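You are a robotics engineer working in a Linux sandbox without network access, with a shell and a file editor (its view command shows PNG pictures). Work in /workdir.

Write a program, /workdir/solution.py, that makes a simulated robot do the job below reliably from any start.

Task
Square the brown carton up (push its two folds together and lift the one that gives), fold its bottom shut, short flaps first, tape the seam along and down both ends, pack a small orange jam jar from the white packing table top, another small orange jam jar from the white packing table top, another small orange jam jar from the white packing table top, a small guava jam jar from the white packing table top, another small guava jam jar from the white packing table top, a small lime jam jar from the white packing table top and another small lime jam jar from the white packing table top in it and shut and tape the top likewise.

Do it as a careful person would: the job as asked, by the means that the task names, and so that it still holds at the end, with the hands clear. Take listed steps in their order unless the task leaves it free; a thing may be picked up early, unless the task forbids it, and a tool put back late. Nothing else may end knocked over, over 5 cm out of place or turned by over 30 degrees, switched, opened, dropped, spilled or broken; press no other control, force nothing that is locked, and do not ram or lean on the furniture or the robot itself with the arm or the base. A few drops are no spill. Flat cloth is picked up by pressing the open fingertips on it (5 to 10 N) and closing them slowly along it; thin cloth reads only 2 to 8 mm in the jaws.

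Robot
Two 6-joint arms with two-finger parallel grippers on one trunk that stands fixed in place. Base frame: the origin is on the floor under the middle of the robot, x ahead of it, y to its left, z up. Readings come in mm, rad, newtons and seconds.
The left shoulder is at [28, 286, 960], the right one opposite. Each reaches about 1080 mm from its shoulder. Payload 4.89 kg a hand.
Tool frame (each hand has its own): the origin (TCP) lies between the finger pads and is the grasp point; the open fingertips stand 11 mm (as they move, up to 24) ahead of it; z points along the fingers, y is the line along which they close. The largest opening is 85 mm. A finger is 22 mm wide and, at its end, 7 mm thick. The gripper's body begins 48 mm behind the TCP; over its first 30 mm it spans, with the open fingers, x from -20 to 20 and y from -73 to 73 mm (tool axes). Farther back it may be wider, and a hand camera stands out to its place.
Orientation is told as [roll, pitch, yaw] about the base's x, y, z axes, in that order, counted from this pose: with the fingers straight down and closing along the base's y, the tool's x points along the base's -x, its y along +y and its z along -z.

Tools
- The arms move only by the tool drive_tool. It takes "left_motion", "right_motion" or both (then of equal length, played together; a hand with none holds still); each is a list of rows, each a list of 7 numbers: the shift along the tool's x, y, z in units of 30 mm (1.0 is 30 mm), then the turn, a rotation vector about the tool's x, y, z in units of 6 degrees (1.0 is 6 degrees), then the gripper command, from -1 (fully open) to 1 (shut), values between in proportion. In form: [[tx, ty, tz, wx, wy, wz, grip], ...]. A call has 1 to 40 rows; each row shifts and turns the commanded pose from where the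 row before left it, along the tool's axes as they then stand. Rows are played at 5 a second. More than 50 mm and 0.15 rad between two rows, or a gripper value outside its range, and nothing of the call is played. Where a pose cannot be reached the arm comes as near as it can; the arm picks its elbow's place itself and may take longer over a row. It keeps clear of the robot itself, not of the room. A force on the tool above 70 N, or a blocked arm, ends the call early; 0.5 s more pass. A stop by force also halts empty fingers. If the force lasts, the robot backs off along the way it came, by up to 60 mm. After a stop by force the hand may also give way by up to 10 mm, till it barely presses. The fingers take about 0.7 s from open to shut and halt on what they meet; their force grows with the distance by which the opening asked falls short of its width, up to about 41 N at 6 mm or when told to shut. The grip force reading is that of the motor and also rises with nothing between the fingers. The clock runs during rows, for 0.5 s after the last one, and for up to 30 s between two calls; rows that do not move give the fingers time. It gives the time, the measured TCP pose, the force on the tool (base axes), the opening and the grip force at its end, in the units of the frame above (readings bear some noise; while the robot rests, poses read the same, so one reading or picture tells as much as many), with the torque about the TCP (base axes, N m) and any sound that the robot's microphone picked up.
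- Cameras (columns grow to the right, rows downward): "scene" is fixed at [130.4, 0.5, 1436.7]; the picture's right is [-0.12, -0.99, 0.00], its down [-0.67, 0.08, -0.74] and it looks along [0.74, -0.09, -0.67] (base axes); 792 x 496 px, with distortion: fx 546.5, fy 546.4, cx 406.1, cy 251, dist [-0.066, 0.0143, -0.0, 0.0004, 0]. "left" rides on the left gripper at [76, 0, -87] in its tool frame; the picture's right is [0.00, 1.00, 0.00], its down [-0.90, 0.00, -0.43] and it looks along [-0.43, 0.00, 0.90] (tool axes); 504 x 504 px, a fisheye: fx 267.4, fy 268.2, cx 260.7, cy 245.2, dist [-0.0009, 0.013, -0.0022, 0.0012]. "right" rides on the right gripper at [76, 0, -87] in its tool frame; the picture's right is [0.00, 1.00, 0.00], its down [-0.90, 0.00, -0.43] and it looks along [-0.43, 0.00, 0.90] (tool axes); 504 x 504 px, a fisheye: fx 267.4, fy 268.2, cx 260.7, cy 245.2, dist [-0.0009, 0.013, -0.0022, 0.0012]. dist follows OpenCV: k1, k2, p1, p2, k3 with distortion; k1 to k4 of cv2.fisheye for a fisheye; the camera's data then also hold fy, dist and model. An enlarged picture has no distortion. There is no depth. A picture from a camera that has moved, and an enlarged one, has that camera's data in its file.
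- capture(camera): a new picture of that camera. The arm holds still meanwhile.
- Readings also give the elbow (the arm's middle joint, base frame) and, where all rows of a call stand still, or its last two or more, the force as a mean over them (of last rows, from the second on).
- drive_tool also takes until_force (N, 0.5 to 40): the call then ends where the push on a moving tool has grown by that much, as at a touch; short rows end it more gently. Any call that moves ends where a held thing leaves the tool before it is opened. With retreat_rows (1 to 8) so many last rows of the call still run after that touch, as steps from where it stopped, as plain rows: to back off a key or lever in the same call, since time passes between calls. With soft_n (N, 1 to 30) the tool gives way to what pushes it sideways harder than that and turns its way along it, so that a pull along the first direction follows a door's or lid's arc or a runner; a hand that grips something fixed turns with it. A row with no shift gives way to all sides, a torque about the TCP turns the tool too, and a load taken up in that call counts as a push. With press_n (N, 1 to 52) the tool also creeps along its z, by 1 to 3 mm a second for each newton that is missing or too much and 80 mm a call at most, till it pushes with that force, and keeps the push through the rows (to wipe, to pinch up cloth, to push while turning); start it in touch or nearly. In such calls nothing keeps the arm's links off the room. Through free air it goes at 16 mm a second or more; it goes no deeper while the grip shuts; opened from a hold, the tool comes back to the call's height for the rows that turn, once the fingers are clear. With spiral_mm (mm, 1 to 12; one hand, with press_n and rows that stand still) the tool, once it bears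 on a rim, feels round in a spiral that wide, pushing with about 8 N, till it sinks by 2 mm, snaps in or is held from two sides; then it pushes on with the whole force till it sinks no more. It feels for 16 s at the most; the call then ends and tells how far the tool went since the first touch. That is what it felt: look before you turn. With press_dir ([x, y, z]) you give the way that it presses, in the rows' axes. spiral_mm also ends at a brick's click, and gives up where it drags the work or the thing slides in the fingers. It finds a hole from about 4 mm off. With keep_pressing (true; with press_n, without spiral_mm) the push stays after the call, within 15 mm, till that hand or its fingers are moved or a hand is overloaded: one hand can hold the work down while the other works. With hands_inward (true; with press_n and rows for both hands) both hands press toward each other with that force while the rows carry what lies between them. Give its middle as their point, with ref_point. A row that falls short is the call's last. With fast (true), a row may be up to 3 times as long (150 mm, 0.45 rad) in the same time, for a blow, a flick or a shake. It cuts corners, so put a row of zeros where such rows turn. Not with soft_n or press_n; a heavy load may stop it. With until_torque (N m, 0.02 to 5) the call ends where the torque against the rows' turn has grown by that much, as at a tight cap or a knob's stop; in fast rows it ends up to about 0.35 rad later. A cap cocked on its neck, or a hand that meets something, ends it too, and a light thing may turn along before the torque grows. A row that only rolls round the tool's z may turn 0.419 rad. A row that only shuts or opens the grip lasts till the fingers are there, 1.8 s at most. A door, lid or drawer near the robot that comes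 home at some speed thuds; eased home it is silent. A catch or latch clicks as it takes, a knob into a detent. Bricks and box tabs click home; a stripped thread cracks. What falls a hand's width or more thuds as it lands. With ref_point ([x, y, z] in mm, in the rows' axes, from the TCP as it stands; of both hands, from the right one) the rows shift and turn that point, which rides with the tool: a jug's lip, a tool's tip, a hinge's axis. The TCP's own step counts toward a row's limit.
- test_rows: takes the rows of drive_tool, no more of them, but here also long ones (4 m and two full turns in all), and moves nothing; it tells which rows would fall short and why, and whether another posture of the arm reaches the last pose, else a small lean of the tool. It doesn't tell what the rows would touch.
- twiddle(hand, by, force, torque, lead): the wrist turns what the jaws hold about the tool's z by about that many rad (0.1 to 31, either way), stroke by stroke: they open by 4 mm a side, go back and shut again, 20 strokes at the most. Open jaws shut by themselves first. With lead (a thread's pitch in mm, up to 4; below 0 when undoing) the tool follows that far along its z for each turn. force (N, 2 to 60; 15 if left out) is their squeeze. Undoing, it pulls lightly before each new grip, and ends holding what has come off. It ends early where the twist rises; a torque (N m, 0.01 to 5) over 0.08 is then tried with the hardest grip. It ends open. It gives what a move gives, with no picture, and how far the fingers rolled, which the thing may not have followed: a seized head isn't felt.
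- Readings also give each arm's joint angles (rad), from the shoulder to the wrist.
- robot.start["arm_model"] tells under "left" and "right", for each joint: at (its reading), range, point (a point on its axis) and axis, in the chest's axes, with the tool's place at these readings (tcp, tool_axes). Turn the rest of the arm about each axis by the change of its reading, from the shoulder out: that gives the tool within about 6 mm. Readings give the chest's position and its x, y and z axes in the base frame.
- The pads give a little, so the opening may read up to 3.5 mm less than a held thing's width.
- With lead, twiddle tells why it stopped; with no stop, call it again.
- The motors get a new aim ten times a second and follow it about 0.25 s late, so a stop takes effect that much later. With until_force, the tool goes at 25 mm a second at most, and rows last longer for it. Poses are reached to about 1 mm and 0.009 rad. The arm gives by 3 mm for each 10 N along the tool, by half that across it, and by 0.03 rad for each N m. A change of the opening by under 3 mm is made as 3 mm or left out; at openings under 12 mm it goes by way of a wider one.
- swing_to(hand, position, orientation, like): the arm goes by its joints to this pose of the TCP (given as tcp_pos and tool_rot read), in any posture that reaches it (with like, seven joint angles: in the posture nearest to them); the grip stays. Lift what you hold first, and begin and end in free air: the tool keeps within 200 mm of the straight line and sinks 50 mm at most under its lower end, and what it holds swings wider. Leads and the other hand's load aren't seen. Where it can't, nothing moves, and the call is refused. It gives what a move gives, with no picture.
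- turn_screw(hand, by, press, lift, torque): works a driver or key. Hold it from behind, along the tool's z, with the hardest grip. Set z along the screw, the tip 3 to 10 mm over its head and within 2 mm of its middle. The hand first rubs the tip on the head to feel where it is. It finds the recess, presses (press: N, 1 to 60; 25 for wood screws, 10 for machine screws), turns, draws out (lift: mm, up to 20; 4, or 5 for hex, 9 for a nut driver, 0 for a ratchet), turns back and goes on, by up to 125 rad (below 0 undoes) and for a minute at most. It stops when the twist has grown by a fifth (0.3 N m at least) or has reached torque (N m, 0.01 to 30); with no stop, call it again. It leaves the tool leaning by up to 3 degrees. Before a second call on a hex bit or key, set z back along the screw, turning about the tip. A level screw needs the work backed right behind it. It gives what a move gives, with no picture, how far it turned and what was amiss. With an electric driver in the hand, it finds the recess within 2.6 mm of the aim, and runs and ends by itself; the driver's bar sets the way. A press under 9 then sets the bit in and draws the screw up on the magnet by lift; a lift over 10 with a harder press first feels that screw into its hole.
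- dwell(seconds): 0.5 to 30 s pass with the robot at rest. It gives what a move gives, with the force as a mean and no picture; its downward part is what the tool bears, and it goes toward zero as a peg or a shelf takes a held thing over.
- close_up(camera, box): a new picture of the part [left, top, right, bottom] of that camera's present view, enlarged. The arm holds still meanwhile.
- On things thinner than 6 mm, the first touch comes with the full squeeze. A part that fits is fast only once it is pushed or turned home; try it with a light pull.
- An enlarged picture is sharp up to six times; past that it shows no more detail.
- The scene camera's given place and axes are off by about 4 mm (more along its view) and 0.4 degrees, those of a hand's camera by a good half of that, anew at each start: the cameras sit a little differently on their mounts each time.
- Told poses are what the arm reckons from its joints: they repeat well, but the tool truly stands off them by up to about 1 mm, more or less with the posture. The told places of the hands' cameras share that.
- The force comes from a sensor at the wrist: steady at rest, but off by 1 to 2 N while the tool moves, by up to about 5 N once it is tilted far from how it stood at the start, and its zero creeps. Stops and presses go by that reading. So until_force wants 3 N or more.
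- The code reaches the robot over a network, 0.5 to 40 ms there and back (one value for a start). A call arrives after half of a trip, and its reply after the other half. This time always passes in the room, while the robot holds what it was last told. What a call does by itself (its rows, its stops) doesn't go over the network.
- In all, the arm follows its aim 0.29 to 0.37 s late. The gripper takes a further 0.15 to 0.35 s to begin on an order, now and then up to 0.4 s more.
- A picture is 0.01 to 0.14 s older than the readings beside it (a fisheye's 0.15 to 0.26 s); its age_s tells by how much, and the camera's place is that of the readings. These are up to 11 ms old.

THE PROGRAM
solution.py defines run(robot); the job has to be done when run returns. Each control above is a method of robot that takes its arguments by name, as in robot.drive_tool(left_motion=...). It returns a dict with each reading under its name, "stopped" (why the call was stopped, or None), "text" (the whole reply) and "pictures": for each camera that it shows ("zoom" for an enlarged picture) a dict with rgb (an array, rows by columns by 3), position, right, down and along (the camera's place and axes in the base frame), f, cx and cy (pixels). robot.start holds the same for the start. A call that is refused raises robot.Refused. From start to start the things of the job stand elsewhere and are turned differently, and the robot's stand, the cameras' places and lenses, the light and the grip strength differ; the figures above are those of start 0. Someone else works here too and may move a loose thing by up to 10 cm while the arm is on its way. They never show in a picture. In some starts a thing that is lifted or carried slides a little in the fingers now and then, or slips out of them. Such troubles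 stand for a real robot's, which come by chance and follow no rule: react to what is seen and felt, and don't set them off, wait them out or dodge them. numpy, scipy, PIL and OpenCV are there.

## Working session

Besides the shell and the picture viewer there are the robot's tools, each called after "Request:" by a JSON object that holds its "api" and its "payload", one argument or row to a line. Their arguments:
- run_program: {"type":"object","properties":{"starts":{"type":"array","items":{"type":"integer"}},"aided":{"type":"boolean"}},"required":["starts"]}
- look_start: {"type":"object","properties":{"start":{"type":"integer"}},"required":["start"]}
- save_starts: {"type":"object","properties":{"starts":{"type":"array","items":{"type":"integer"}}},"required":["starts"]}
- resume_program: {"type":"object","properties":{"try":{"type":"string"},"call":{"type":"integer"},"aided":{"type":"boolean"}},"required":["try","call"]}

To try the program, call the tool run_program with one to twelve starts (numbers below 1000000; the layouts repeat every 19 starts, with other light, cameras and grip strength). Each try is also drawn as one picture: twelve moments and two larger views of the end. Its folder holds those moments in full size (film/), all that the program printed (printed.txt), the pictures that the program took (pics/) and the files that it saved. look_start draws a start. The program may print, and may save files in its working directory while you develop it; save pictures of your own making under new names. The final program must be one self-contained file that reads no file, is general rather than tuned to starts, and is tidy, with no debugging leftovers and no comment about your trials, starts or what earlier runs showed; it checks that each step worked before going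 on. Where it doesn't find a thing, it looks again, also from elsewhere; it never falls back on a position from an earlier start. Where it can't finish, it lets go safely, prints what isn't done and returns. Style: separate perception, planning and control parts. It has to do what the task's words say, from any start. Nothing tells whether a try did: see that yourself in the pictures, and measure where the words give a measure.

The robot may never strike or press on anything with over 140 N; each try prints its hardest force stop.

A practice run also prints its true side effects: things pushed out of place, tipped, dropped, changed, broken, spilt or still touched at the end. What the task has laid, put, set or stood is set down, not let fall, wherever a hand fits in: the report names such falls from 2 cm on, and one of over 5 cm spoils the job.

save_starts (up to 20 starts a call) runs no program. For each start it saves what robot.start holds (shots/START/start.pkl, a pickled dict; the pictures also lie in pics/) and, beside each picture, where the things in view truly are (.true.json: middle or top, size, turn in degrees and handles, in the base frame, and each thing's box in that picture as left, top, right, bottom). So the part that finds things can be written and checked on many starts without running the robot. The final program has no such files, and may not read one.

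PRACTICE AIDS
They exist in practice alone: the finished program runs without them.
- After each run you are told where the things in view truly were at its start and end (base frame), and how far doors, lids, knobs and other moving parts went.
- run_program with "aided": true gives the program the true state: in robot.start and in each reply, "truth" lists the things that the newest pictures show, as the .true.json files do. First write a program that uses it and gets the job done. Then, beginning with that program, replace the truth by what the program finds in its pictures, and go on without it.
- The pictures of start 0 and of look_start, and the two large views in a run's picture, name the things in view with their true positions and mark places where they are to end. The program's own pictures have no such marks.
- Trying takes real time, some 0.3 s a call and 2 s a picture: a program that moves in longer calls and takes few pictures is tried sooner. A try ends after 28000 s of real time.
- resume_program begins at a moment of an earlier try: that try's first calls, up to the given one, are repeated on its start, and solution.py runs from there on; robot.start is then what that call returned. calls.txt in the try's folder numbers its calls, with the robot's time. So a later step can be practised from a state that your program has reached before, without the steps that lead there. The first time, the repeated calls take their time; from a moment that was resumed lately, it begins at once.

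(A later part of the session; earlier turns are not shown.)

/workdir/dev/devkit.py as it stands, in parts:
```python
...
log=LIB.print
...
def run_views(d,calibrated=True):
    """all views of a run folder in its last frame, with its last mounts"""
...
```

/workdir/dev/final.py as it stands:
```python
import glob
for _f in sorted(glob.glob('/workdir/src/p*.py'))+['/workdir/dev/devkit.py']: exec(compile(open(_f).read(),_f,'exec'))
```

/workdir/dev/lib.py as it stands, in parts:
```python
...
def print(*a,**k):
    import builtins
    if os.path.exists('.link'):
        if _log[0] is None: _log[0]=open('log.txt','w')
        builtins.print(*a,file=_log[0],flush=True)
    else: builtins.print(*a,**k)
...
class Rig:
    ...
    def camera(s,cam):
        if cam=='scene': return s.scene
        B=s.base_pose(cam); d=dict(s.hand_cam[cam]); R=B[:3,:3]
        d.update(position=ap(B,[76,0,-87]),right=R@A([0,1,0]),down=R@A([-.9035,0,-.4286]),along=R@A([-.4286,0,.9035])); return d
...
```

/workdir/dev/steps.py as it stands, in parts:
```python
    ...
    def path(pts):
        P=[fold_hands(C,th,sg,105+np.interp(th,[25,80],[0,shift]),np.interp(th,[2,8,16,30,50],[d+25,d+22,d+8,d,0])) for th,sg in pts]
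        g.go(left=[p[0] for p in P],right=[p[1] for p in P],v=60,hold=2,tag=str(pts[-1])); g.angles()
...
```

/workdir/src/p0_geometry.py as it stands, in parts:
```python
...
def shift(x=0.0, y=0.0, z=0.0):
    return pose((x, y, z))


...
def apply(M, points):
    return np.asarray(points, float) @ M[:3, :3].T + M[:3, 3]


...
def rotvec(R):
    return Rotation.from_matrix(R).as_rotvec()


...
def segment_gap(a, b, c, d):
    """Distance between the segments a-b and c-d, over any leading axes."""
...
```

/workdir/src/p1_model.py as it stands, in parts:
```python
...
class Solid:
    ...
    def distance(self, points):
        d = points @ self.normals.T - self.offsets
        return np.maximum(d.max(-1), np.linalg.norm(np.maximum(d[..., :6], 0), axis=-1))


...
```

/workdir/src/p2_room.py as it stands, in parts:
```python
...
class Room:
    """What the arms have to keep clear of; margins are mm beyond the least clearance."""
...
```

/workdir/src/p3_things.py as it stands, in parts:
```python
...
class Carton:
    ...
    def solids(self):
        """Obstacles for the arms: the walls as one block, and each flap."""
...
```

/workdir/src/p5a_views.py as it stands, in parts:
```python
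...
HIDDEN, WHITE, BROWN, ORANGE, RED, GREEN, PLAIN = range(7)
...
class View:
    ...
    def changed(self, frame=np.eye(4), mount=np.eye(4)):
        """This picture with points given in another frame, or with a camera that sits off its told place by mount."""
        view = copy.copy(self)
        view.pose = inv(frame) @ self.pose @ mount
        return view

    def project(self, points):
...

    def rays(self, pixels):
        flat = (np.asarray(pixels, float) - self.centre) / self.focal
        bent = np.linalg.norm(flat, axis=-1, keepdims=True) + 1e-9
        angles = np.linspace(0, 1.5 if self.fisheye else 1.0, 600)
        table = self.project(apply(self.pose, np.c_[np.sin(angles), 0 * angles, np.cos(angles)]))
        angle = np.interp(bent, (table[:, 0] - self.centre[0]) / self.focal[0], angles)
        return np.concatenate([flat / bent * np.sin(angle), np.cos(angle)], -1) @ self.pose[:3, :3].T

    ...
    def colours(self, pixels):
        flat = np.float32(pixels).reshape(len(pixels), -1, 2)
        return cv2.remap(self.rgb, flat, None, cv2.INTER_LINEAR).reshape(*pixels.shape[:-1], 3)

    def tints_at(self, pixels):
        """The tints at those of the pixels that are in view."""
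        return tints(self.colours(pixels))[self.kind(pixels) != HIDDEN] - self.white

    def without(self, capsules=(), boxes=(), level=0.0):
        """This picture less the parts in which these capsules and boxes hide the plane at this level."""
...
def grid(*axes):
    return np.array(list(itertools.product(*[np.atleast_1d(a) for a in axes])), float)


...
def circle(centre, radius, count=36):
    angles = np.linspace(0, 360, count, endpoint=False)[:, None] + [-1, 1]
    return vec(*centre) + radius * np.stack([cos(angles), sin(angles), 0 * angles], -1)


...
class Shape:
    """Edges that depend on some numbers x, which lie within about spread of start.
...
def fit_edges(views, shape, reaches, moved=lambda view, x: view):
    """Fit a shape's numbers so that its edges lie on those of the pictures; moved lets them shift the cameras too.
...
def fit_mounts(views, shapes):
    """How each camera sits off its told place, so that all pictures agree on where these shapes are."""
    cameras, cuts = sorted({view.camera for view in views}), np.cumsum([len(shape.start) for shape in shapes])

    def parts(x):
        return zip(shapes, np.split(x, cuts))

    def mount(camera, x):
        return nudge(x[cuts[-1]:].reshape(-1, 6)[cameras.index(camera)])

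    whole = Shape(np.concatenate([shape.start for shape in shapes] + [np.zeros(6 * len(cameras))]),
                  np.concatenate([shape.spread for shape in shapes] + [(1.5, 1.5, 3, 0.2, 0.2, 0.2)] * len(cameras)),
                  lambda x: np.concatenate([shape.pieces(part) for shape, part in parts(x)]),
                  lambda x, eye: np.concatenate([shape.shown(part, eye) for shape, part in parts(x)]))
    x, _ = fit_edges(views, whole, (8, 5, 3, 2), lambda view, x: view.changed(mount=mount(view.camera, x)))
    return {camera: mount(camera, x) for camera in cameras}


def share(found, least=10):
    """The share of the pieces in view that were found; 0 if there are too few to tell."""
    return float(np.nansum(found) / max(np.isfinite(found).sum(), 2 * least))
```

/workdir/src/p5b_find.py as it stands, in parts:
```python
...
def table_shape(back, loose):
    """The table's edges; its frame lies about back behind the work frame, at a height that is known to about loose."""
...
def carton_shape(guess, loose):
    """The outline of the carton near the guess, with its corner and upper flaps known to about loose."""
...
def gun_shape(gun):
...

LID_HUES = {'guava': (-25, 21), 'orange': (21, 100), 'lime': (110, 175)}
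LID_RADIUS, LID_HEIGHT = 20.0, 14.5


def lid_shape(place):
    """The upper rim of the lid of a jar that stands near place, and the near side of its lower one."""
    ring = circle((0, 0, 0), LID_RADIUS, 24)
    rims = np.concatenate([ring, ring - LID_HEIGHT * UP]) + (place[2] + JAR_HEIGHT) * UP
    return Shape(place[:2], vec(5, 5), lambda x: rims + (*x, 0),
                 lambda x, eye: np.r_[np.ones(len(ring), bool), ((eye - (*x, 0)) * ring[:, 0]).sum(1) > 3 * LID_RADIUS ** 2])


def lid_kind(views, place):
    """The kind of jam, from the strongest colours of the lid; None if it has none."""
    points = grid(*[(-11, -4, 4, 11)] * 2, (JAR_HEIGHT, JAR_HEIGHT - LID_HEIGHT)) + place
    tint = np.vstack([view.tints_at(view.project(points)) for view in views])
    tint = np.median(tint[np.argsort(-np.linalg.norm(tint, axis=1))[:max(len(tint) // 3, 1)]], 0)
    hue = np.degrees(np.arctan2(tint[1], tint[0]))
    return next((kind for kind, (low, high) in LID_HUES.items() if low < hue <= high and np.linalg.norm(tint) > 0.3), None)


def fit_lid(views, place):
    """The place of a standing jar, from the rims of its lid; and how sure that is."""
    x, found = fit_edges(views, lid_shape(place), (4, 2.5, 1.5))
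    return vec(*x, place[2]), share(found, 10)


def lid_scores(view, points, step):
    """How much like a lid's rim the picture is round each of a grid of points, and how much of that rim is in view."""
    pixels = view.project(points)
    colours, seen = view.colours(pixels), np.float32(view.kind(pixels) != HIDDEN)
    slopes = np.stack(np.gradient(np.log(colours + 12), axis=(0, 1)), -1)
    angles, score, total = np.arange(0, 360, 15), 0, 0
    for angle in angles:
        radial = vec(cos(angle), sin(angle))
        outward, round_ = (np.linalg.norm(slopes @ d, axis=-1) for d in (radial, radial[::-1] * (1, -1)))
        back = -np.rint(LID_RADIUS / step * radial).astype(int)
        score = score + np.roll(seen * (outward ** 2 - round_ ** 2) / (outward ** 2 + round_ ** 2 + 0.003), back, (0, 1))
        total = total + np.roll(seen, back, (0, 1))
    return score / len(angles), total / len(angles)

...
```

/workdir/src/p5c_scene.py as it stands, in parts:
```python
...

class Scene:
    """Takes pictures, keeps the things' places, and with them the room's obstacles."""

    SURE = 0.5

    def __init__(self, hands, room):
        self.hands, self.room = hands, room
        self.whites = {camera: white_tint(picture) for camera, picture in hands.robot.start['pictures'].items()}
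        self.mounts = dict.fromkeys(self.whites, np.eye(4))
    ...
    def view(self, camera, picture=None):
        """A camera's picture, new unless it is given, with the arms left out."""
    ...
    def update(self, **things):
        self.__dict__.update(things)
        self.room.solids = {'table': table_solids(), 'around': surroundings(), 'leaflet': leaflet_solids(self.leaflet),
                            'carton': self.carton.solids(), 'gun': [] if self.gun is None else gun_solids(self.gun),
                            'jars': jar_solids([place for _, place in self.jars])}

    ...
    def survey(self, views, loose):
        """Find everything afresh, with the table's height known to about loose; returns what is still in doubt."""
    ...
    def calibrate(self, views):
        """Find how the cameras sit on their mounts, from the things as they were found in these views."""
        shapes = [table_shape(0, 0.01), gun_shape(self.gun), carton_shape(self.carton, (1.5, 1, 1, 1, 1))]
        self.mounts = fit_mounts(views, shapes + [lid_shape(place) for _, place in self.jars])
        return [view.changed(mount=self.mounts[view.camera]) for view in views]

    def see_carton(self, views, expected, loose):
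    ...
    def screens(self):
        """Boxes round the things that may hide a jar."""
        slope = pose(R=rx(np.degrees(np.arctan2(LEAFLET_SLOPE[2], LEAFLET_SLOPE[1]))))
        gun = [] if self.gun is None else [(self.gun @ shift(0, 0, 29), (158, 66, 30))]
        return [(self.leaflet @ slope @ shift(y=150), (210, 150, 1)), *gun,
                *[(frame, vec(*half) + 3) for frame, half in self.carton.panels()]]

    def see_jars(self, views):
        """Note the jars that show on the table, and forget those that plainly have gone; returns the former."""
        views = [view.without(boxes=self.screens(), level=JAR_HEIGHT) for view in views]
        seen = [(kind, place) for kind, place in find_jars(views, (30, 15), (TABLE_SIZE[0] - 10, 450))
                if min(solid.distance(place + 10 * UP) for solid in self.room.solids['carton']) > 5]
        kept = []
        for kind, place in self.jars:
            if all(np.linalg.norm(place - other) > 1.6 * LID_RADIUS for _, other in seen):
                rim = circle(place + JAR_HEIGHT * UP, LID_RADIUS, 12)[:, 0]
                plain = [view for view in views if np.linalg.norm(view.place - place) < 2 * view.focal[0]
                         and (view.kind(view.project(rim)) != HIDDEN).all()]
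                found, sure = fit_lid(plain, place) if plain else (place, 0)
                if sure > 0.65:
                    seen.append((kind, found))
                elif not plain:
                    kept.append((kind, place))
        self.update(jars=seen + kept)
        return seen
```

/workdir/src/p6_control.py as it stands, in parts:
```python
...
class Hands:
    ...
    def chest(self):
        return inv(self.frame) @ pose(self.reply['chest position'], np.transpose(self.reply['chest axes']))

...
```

View /workdir/view/m.png

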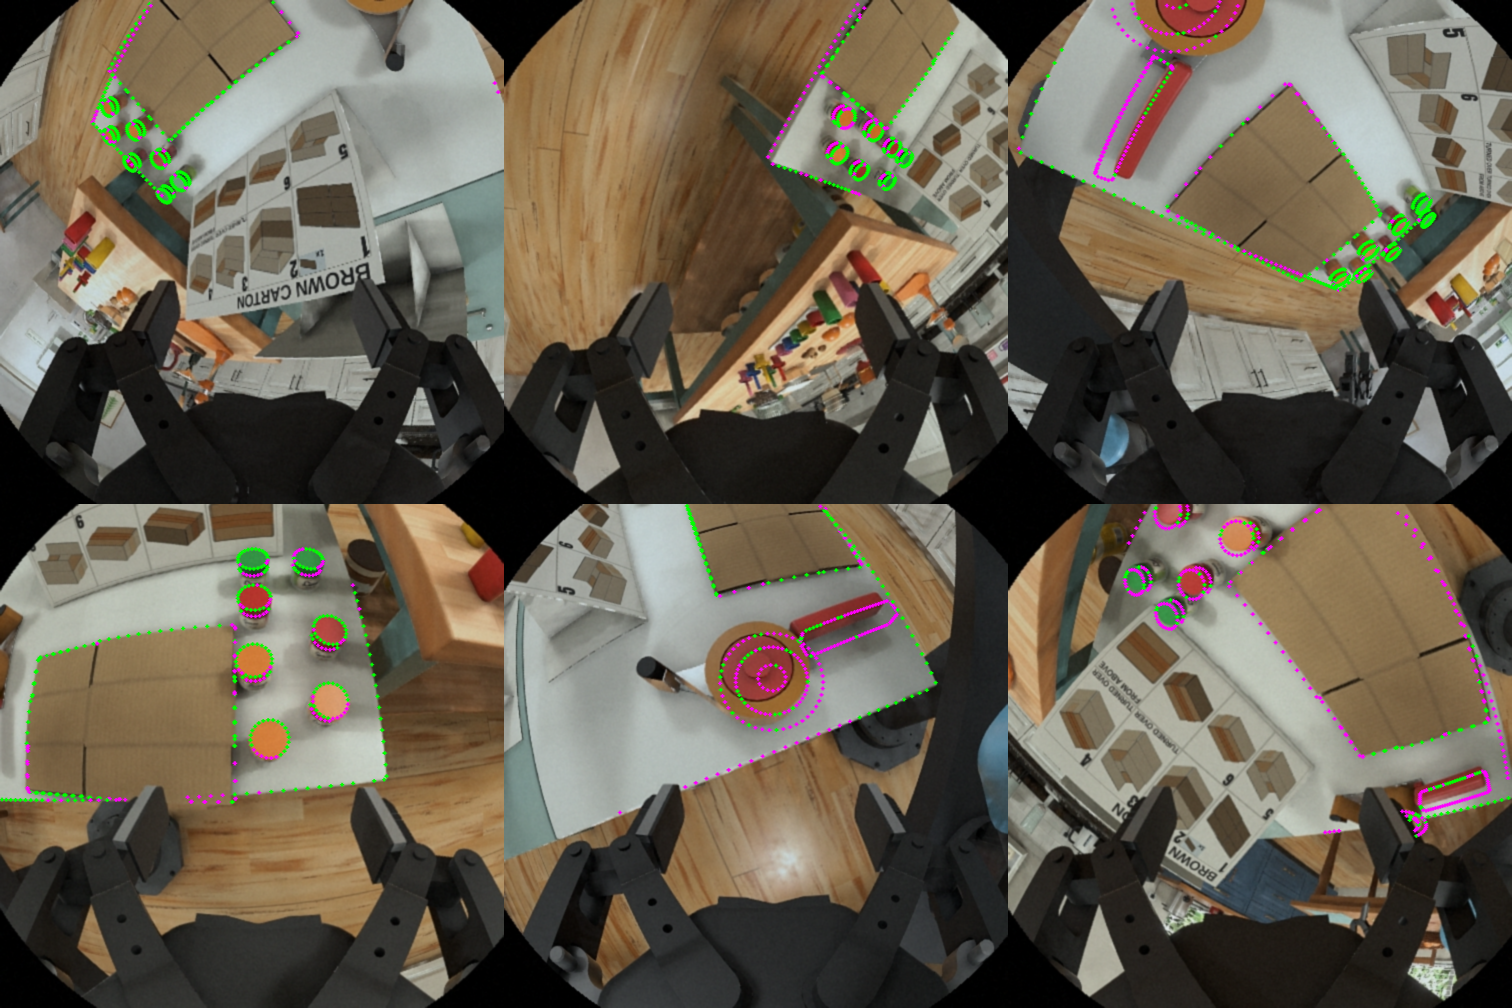

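```bash
cd /workdir && python3 - <<'E'
p='src/p5b_find.py'; t=open(p).read()
a=t.index("LID_HUES = ")
t=t[:a]+'''LID_HUES = {'guava': (-25, 21), 'orange': (21, 100), 'lime': (110, 175)}
LID_RADIUS, LID_HEIGHT = 20.0, 14.5


def lid_shape(place):
    """The upper rim of the lid of a jar that stands near place, and the near side of its lower one."""
    ring = circle((0, 0, 0), LID_RADIUS, 24)
    rims = np.concatenate([ring, ring - LID_HEIGHT * UP]) + (place[2] + JAR_HEIGHT) * UP
    return Shape(place[:2], vec(5, 5), lambda x: rims + (*x, 0),
                 lambda x, eye: np.r_[np.ones(len(ring), bool), ((eye - (*x, 0)) * ring[:, 0]).sum(1) > 3 * LID_RADIUS ** 2])


def lid_kind(view, place):
    """The kind of jam, from the strongest colours of the lid; None if it has none."""
    tint = view.tints_at(view.project(grid(*[(-11, -4, 4, 11)] * 2, (JAR_HEIGHT, JAR_HEIGHT - LID_HEIGHT)) + place))
    if len(tint) < 12:
        return None
    tint = np.median(tint[np.argsort(-np.linalg.norm(tint, axis=1))[:len(tint) // 3]], 0)
    hue = np.degrees(np.arctan2(tint[1], tint[0]))
    return next((kind for kind, (low, high) in LID_HUES.items() if low < hue <= high and np.linalg.norm(tint) > 0.3), None)


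def fit_lid(view, place):
    """The place of a standing jar, from the rims of its lid; and how sure that is."""
    x, found = fit_edges([view], lid_shape(place), (4, 2.5, 1.5))
    return vec(*x, place[2]), share(found, 10)


def lid_scores(view, points, step):
    """How much like a lid's rim the picture is round each of a grid of points."""
    pixels = view.project(points)
    seen = (view.kind(pixels) != HIDDEN) & view.close_to(points)
    slopes = np.stack(np.gradient(np.log(view.colours(pixels) + 12), axis=(0, 1)), -1)
    angles, score, total = np.arange(0, 360, 15), 0, 0
    for angle in angles:
        radial = vec(cos(angle), sin(angle))
        outward, along = (np.sum((slopes @ d) ** 2, -1) for d in (radial, radial[::-1] * (1, -1)))
        back = -np.rint(LID_RADIUS / step * radial).astype(int)
        score = score + np.roll(seen * (outward - along) / (outward + along + 0.003), back, (0, 1))
        total = total + np.roll(seen, back, (0, 1))
    return score / np.maximum(total, 0.85 * len(angles))


def find_jars(view, low, high, floor=0.0, step=2.0):
    """The kinds and places of the jars that stand on this floor between low and high."""
    xs, ys = (np.arange(a - LID_RADIUS, b + LID_RADIUS, step) for a, b in zip(low, high))
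    points = grid(xs, ys, floor + JAR_HEIGHT).reshape(len(xs), len(ys), 3)
    score, jars = lid_scores(view, points, step) * ((points[..., :2] > low) & (points[..., :2] < high)).all(-1), []
    while score.max() > 0.45:
        peak = points[np.unravel_index(score.argmax(), score.shape)]
        place, sure = fit_lid(view, peak - JAR_HEIGHT * UP)
        kind = lid_kind(view, place)
        score *= np.linalg.norm(points - peak, axis=-1) > LID_RADIUS / 2
        if kind and sure > 0.68:
            jars.append((kind, place))
            body = segment_gap(view.place, 2 * points - view.place, place, place + 30 * UP) < JAR_RADIUS
            score *= (1 - 0.5 * body) * (np.linalg.norm(points - peak, axis=-1) > 1.9 * LID_RADIUS)
    return jars
'''
open(p,'w').write(t)

p='src/p5a_views.py'; t=open(p).read()
t=t.replace('''    def rays(self, pixels):''','''    def close_to(self, points):
        """Whether these points are near enough to show small things well."""
        return np.linalg.norm(points - self.place, axis=-1) < 2.2 * self.focal[0]

    def rays(self, pixels):''')
t=t.replace("[(1.5, 1.5, 3, 0.2, 0.2, 0.2)]","[(2, 2, 4, 0.25, 0.25, 0.25)]")
open(p,'w').write(t)

p='src/p5c_scene.py'; t=open(p).read()
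a=t.index("    def see_jars(self, views):")
t=t[:a]+'''    def see_jars(self, views):
        """Note the jars that show on the table, and forget those that plainly have gone; returns the former."""
        views = [view.without(boxes=self.screens(), level=JAR_HEIGHT) for view in views]
        found = [(view, *jar) for view in views for jar in find_jars(view, (30, 15), (TABLE_SIZE[0] - 10, 450))]
        hidden = []
        for kind, place in self.jars:
            rim = circle(place + JAR_HEIGHT * UP, LID_RADIUS, 12)[:, 0]
            plain = [view for view in views if view.close_to(place) and (view.kind(view.project(rim)) != HIDDEN).all()]
            found += [(view, kind, there) for view in plain for there, sure in [fit_lid(view, place)]
                      if sure > 0.7 and lid_kind(view, there) in (kind, None) and np.linalg.norm(there - place) < 6]
            hidden += [(kind, place)] * (not plain)
        found = [jar[1:] for jar in sorted(found, key=lambda jar: np.linalg.norm(jar[0].place - jar[2]))
                 if min(solid.distance(jar[2] + 10 * UP) for solid in self.room.solids['carton']) > 5]
        self.update(jars=distinct(found + hidden))
        return distinct(found)
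'''
t=t.replace('''class Scene:''','''def distinct(jars):
    """These jars, less each that stands where an earlier one does."""
    kept = []
    for jar in jars:
        if all(np.linalg.norm(jar[1] - place) > 1.8 * LID_RADIUS for _, place in kept):
            kept.append(jar)
    return kept


class Scene:''')
t=t.replace('''        self.mounts = fit_mounts(views, shapes + [lid_shape(place) for _, place in self.jars])
        return [view.changed(mount=self.mounts[view.camera]) for view in views]
''','''        self.mounts = fit_mounts(views, shapes + [lid_shape(place) for _, place in self.jars])
        return [view.changed(mount=self.mounts[view.camera]) for view in views]
''')
open(p,'w').write(t)
E
cat > dev/t_cal.py <<'E'
import sys,time; sys.path.insert(0,'/workdir/dev')
from final import *
def ms(M): return ' '.join(f'{c[0]}{m[:3,3]}{np.round(np.degrees(rotvec(m[:3,:3]))*100).astype(int)}' for c,m in M.items() if c!='scene')
def jar_errors(V,J,M):
    out={}
    for v in V:
        if not v.fisheye: continue
        w=v.changed(mount=M[v.camera])
        for p in J:
            if np.linalg.norm(w.place-p)<480 and (w.kind(w.project(circle(p+52*UP,24,12)[:,0]))!=HIDDEN).all():
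                x,q=fit_lid(w,p)
                if q>.7: out.setdefault(v.camera[0],[]).append((x-p)[:2])
    return ' '.join(f'{c} mean{np.mean(e,0)} sd{np.linalg.norm(np.std(e,0)):.1f}' for c,e in sorted(out.items()))
for d in sys.argv[1:]:
    V,st=run_views(d,False); V=V[:9]; fr=st['hands'][2]; I=inv(fr)
    J={tuple(t['centre']):t['name'].split()[1] for v in V for t in v.meta['truth'] if 'jar' in t['name']}; J=[apply(I,c)*(1,1,0) for c in J]
    H=type('H',(),dict(frame=fr,chest=lambda s:inv(s.frame)@shift(z=960)))(); C=Scene.__new__(Scene); C.hands=H; C.room=Room(H.chest()); C.jars=[]
    C.survey(V,.01); n=len(C.jars); W=C.calibrate(V); T=inv(H.frame)@fr; J=[apply(T,p) for p in J]
    S=[lid_shape(p) for p in J]
    for h in S: h.spread=h.spread*0+.2
    S+=[table_shape(0,.01),gun_shape(C.gun),carton_shape(C.carton,(1,1,1,1,1))]; M=fit_mounts(V,S)
    print(d[-12:],n,'true',ms(M),'|',jar_errors(V,J,M)); print('              est ',ms(C.mounts),'|',jar_errors(V,J,C.mounts))
    print('              raw ',jar_errors(V,J,dict.fromkeys(M,np.eye(4))))
E
export OMP_NUM_THREADS=1 OPENBLAS_NUM_THREADS=1; python3 dev/t_cal.py runs/047_start11 runs/044* runs/045_start2 > /tmp/a.txt & python3 dev/t_cal.py runs/045_start{13,5,8} > /tmp/b.txt; wait; cat /tmp/a.txt /tmp/b.txt
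```

```text
/047_start11 7 true l[-1.2  0.8 -4.4][-29  -7  21] r[-2.2 -2.2  1.8][-64  23  10] | l mean[0.1 0.2] sd0.0 r mean[ 0.4 -2.1] sd2.1
              est  l[-1.3  1.1 -5. ][-29 -25  49] r[-0.7  1.1  4. ][-27   2   6] | l mean[ 1.1 -2. ] sd0.0 r mean[ 0.6 -3.5] sd1.5
              raw  l mean[-6.1  2.7] sd0.0 r mean[ 0.2 -0.2] sd3.7
/044_start12 8 true l[-0.   0.6 -5.5][-8  1 28] r[-0.2 -0.2 -0.1][ 0 -5 24] | r mean[ 0.1 -1.2] sd0.6
              est  l[ 0.   0.6 -5.5][-9 -3 36] r[ 0.2 -0.9 -0.2][ -9 -14  29] | r mean[ 0.  -1.3] sd0.7
              raw  r mean[ 0.  -0.9] sd0.8
s/045_start2 8 true l[ 1.5 -0.  -2.2][-21  22 -13] r[ 2.5 -0.9 -0.1][-16 -24 -16] | r mean[ 2.  -0.6] sd0.6
              est  l[ 1.8 -0.2 -3.1][-29  13  -6] r[ 1.6  0.5 -0.3][  3 -19  -6] | r mean[ 2.2 -0.6] sd0.5
              raw  r mean[ 2.3 -0.7] sd0.7
/045_start13 7 true l[ 2.  -1.3 -6.9][-25  11 -17] r[ 2.1  1.4 -0.1][ 25  10 -20] | r mean[ 0.4 -0.3] sd0.6
              est  l[ 2.  -1.2 -7. ][-24  10 -16] r[ 2.4  1.3 -0.3][ 23   5 -20] | r mean[ 0.5 -0.3] sd0.6
              raw  r mean[ 0.7 -0.6] sd2.6
s/045_start5 7 true l[ 0.9  0.  -6.8][-7 26  4] r[ 1.3  5.9 -1. ][  2   5 -30] | r mean[-0.3  0.5] sd0.8
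              est  l[ 0.6 -0.4 -6.4][-9 30  0] r[ 1.5  5.4 -0.5][ -3   6 -32] | r mean[-0.5  0.5] sd0.9
              raw  r mean[-0.4 -2. ] sd4.4
s/045_start8 7 true l[ 1.3 -0.2  1.6][10 -3 28] r[ 0.   3.7 -1.8][ 3 10 32] | r mean[ 0.2 -2.1] sd1.0
              est  l[1.4 0.1 1.4][13 -7 41] r[ 0.7  3.4 -2.5][ 8  1 28] | r mean[ 0.3 -2.2] sd0.5
              raw  r mean[-0.1 -2.5] sd3.1
```

```bash
cd /workdir && wc -l src/*.py && ls
```

```text
   111 src/p0_geometry.py
   113 src/p1_model.py
   138 src/p2_room.py
   133 src/p3_things.py
   383 src/p4_plans.py
   120 src/p4b_layout.py
   260 src/p5a_views.py
   189 src/p5b_find.py
   114 src/p5c_scene.py
   123 src/p6_control.py
    81 src/p6b_mover.py
   352 src/p7_job.py
  2117 total
dev
go
lg
lq
mont.py
mz
pics
runs
shots
solution.py
src
start0
view
```

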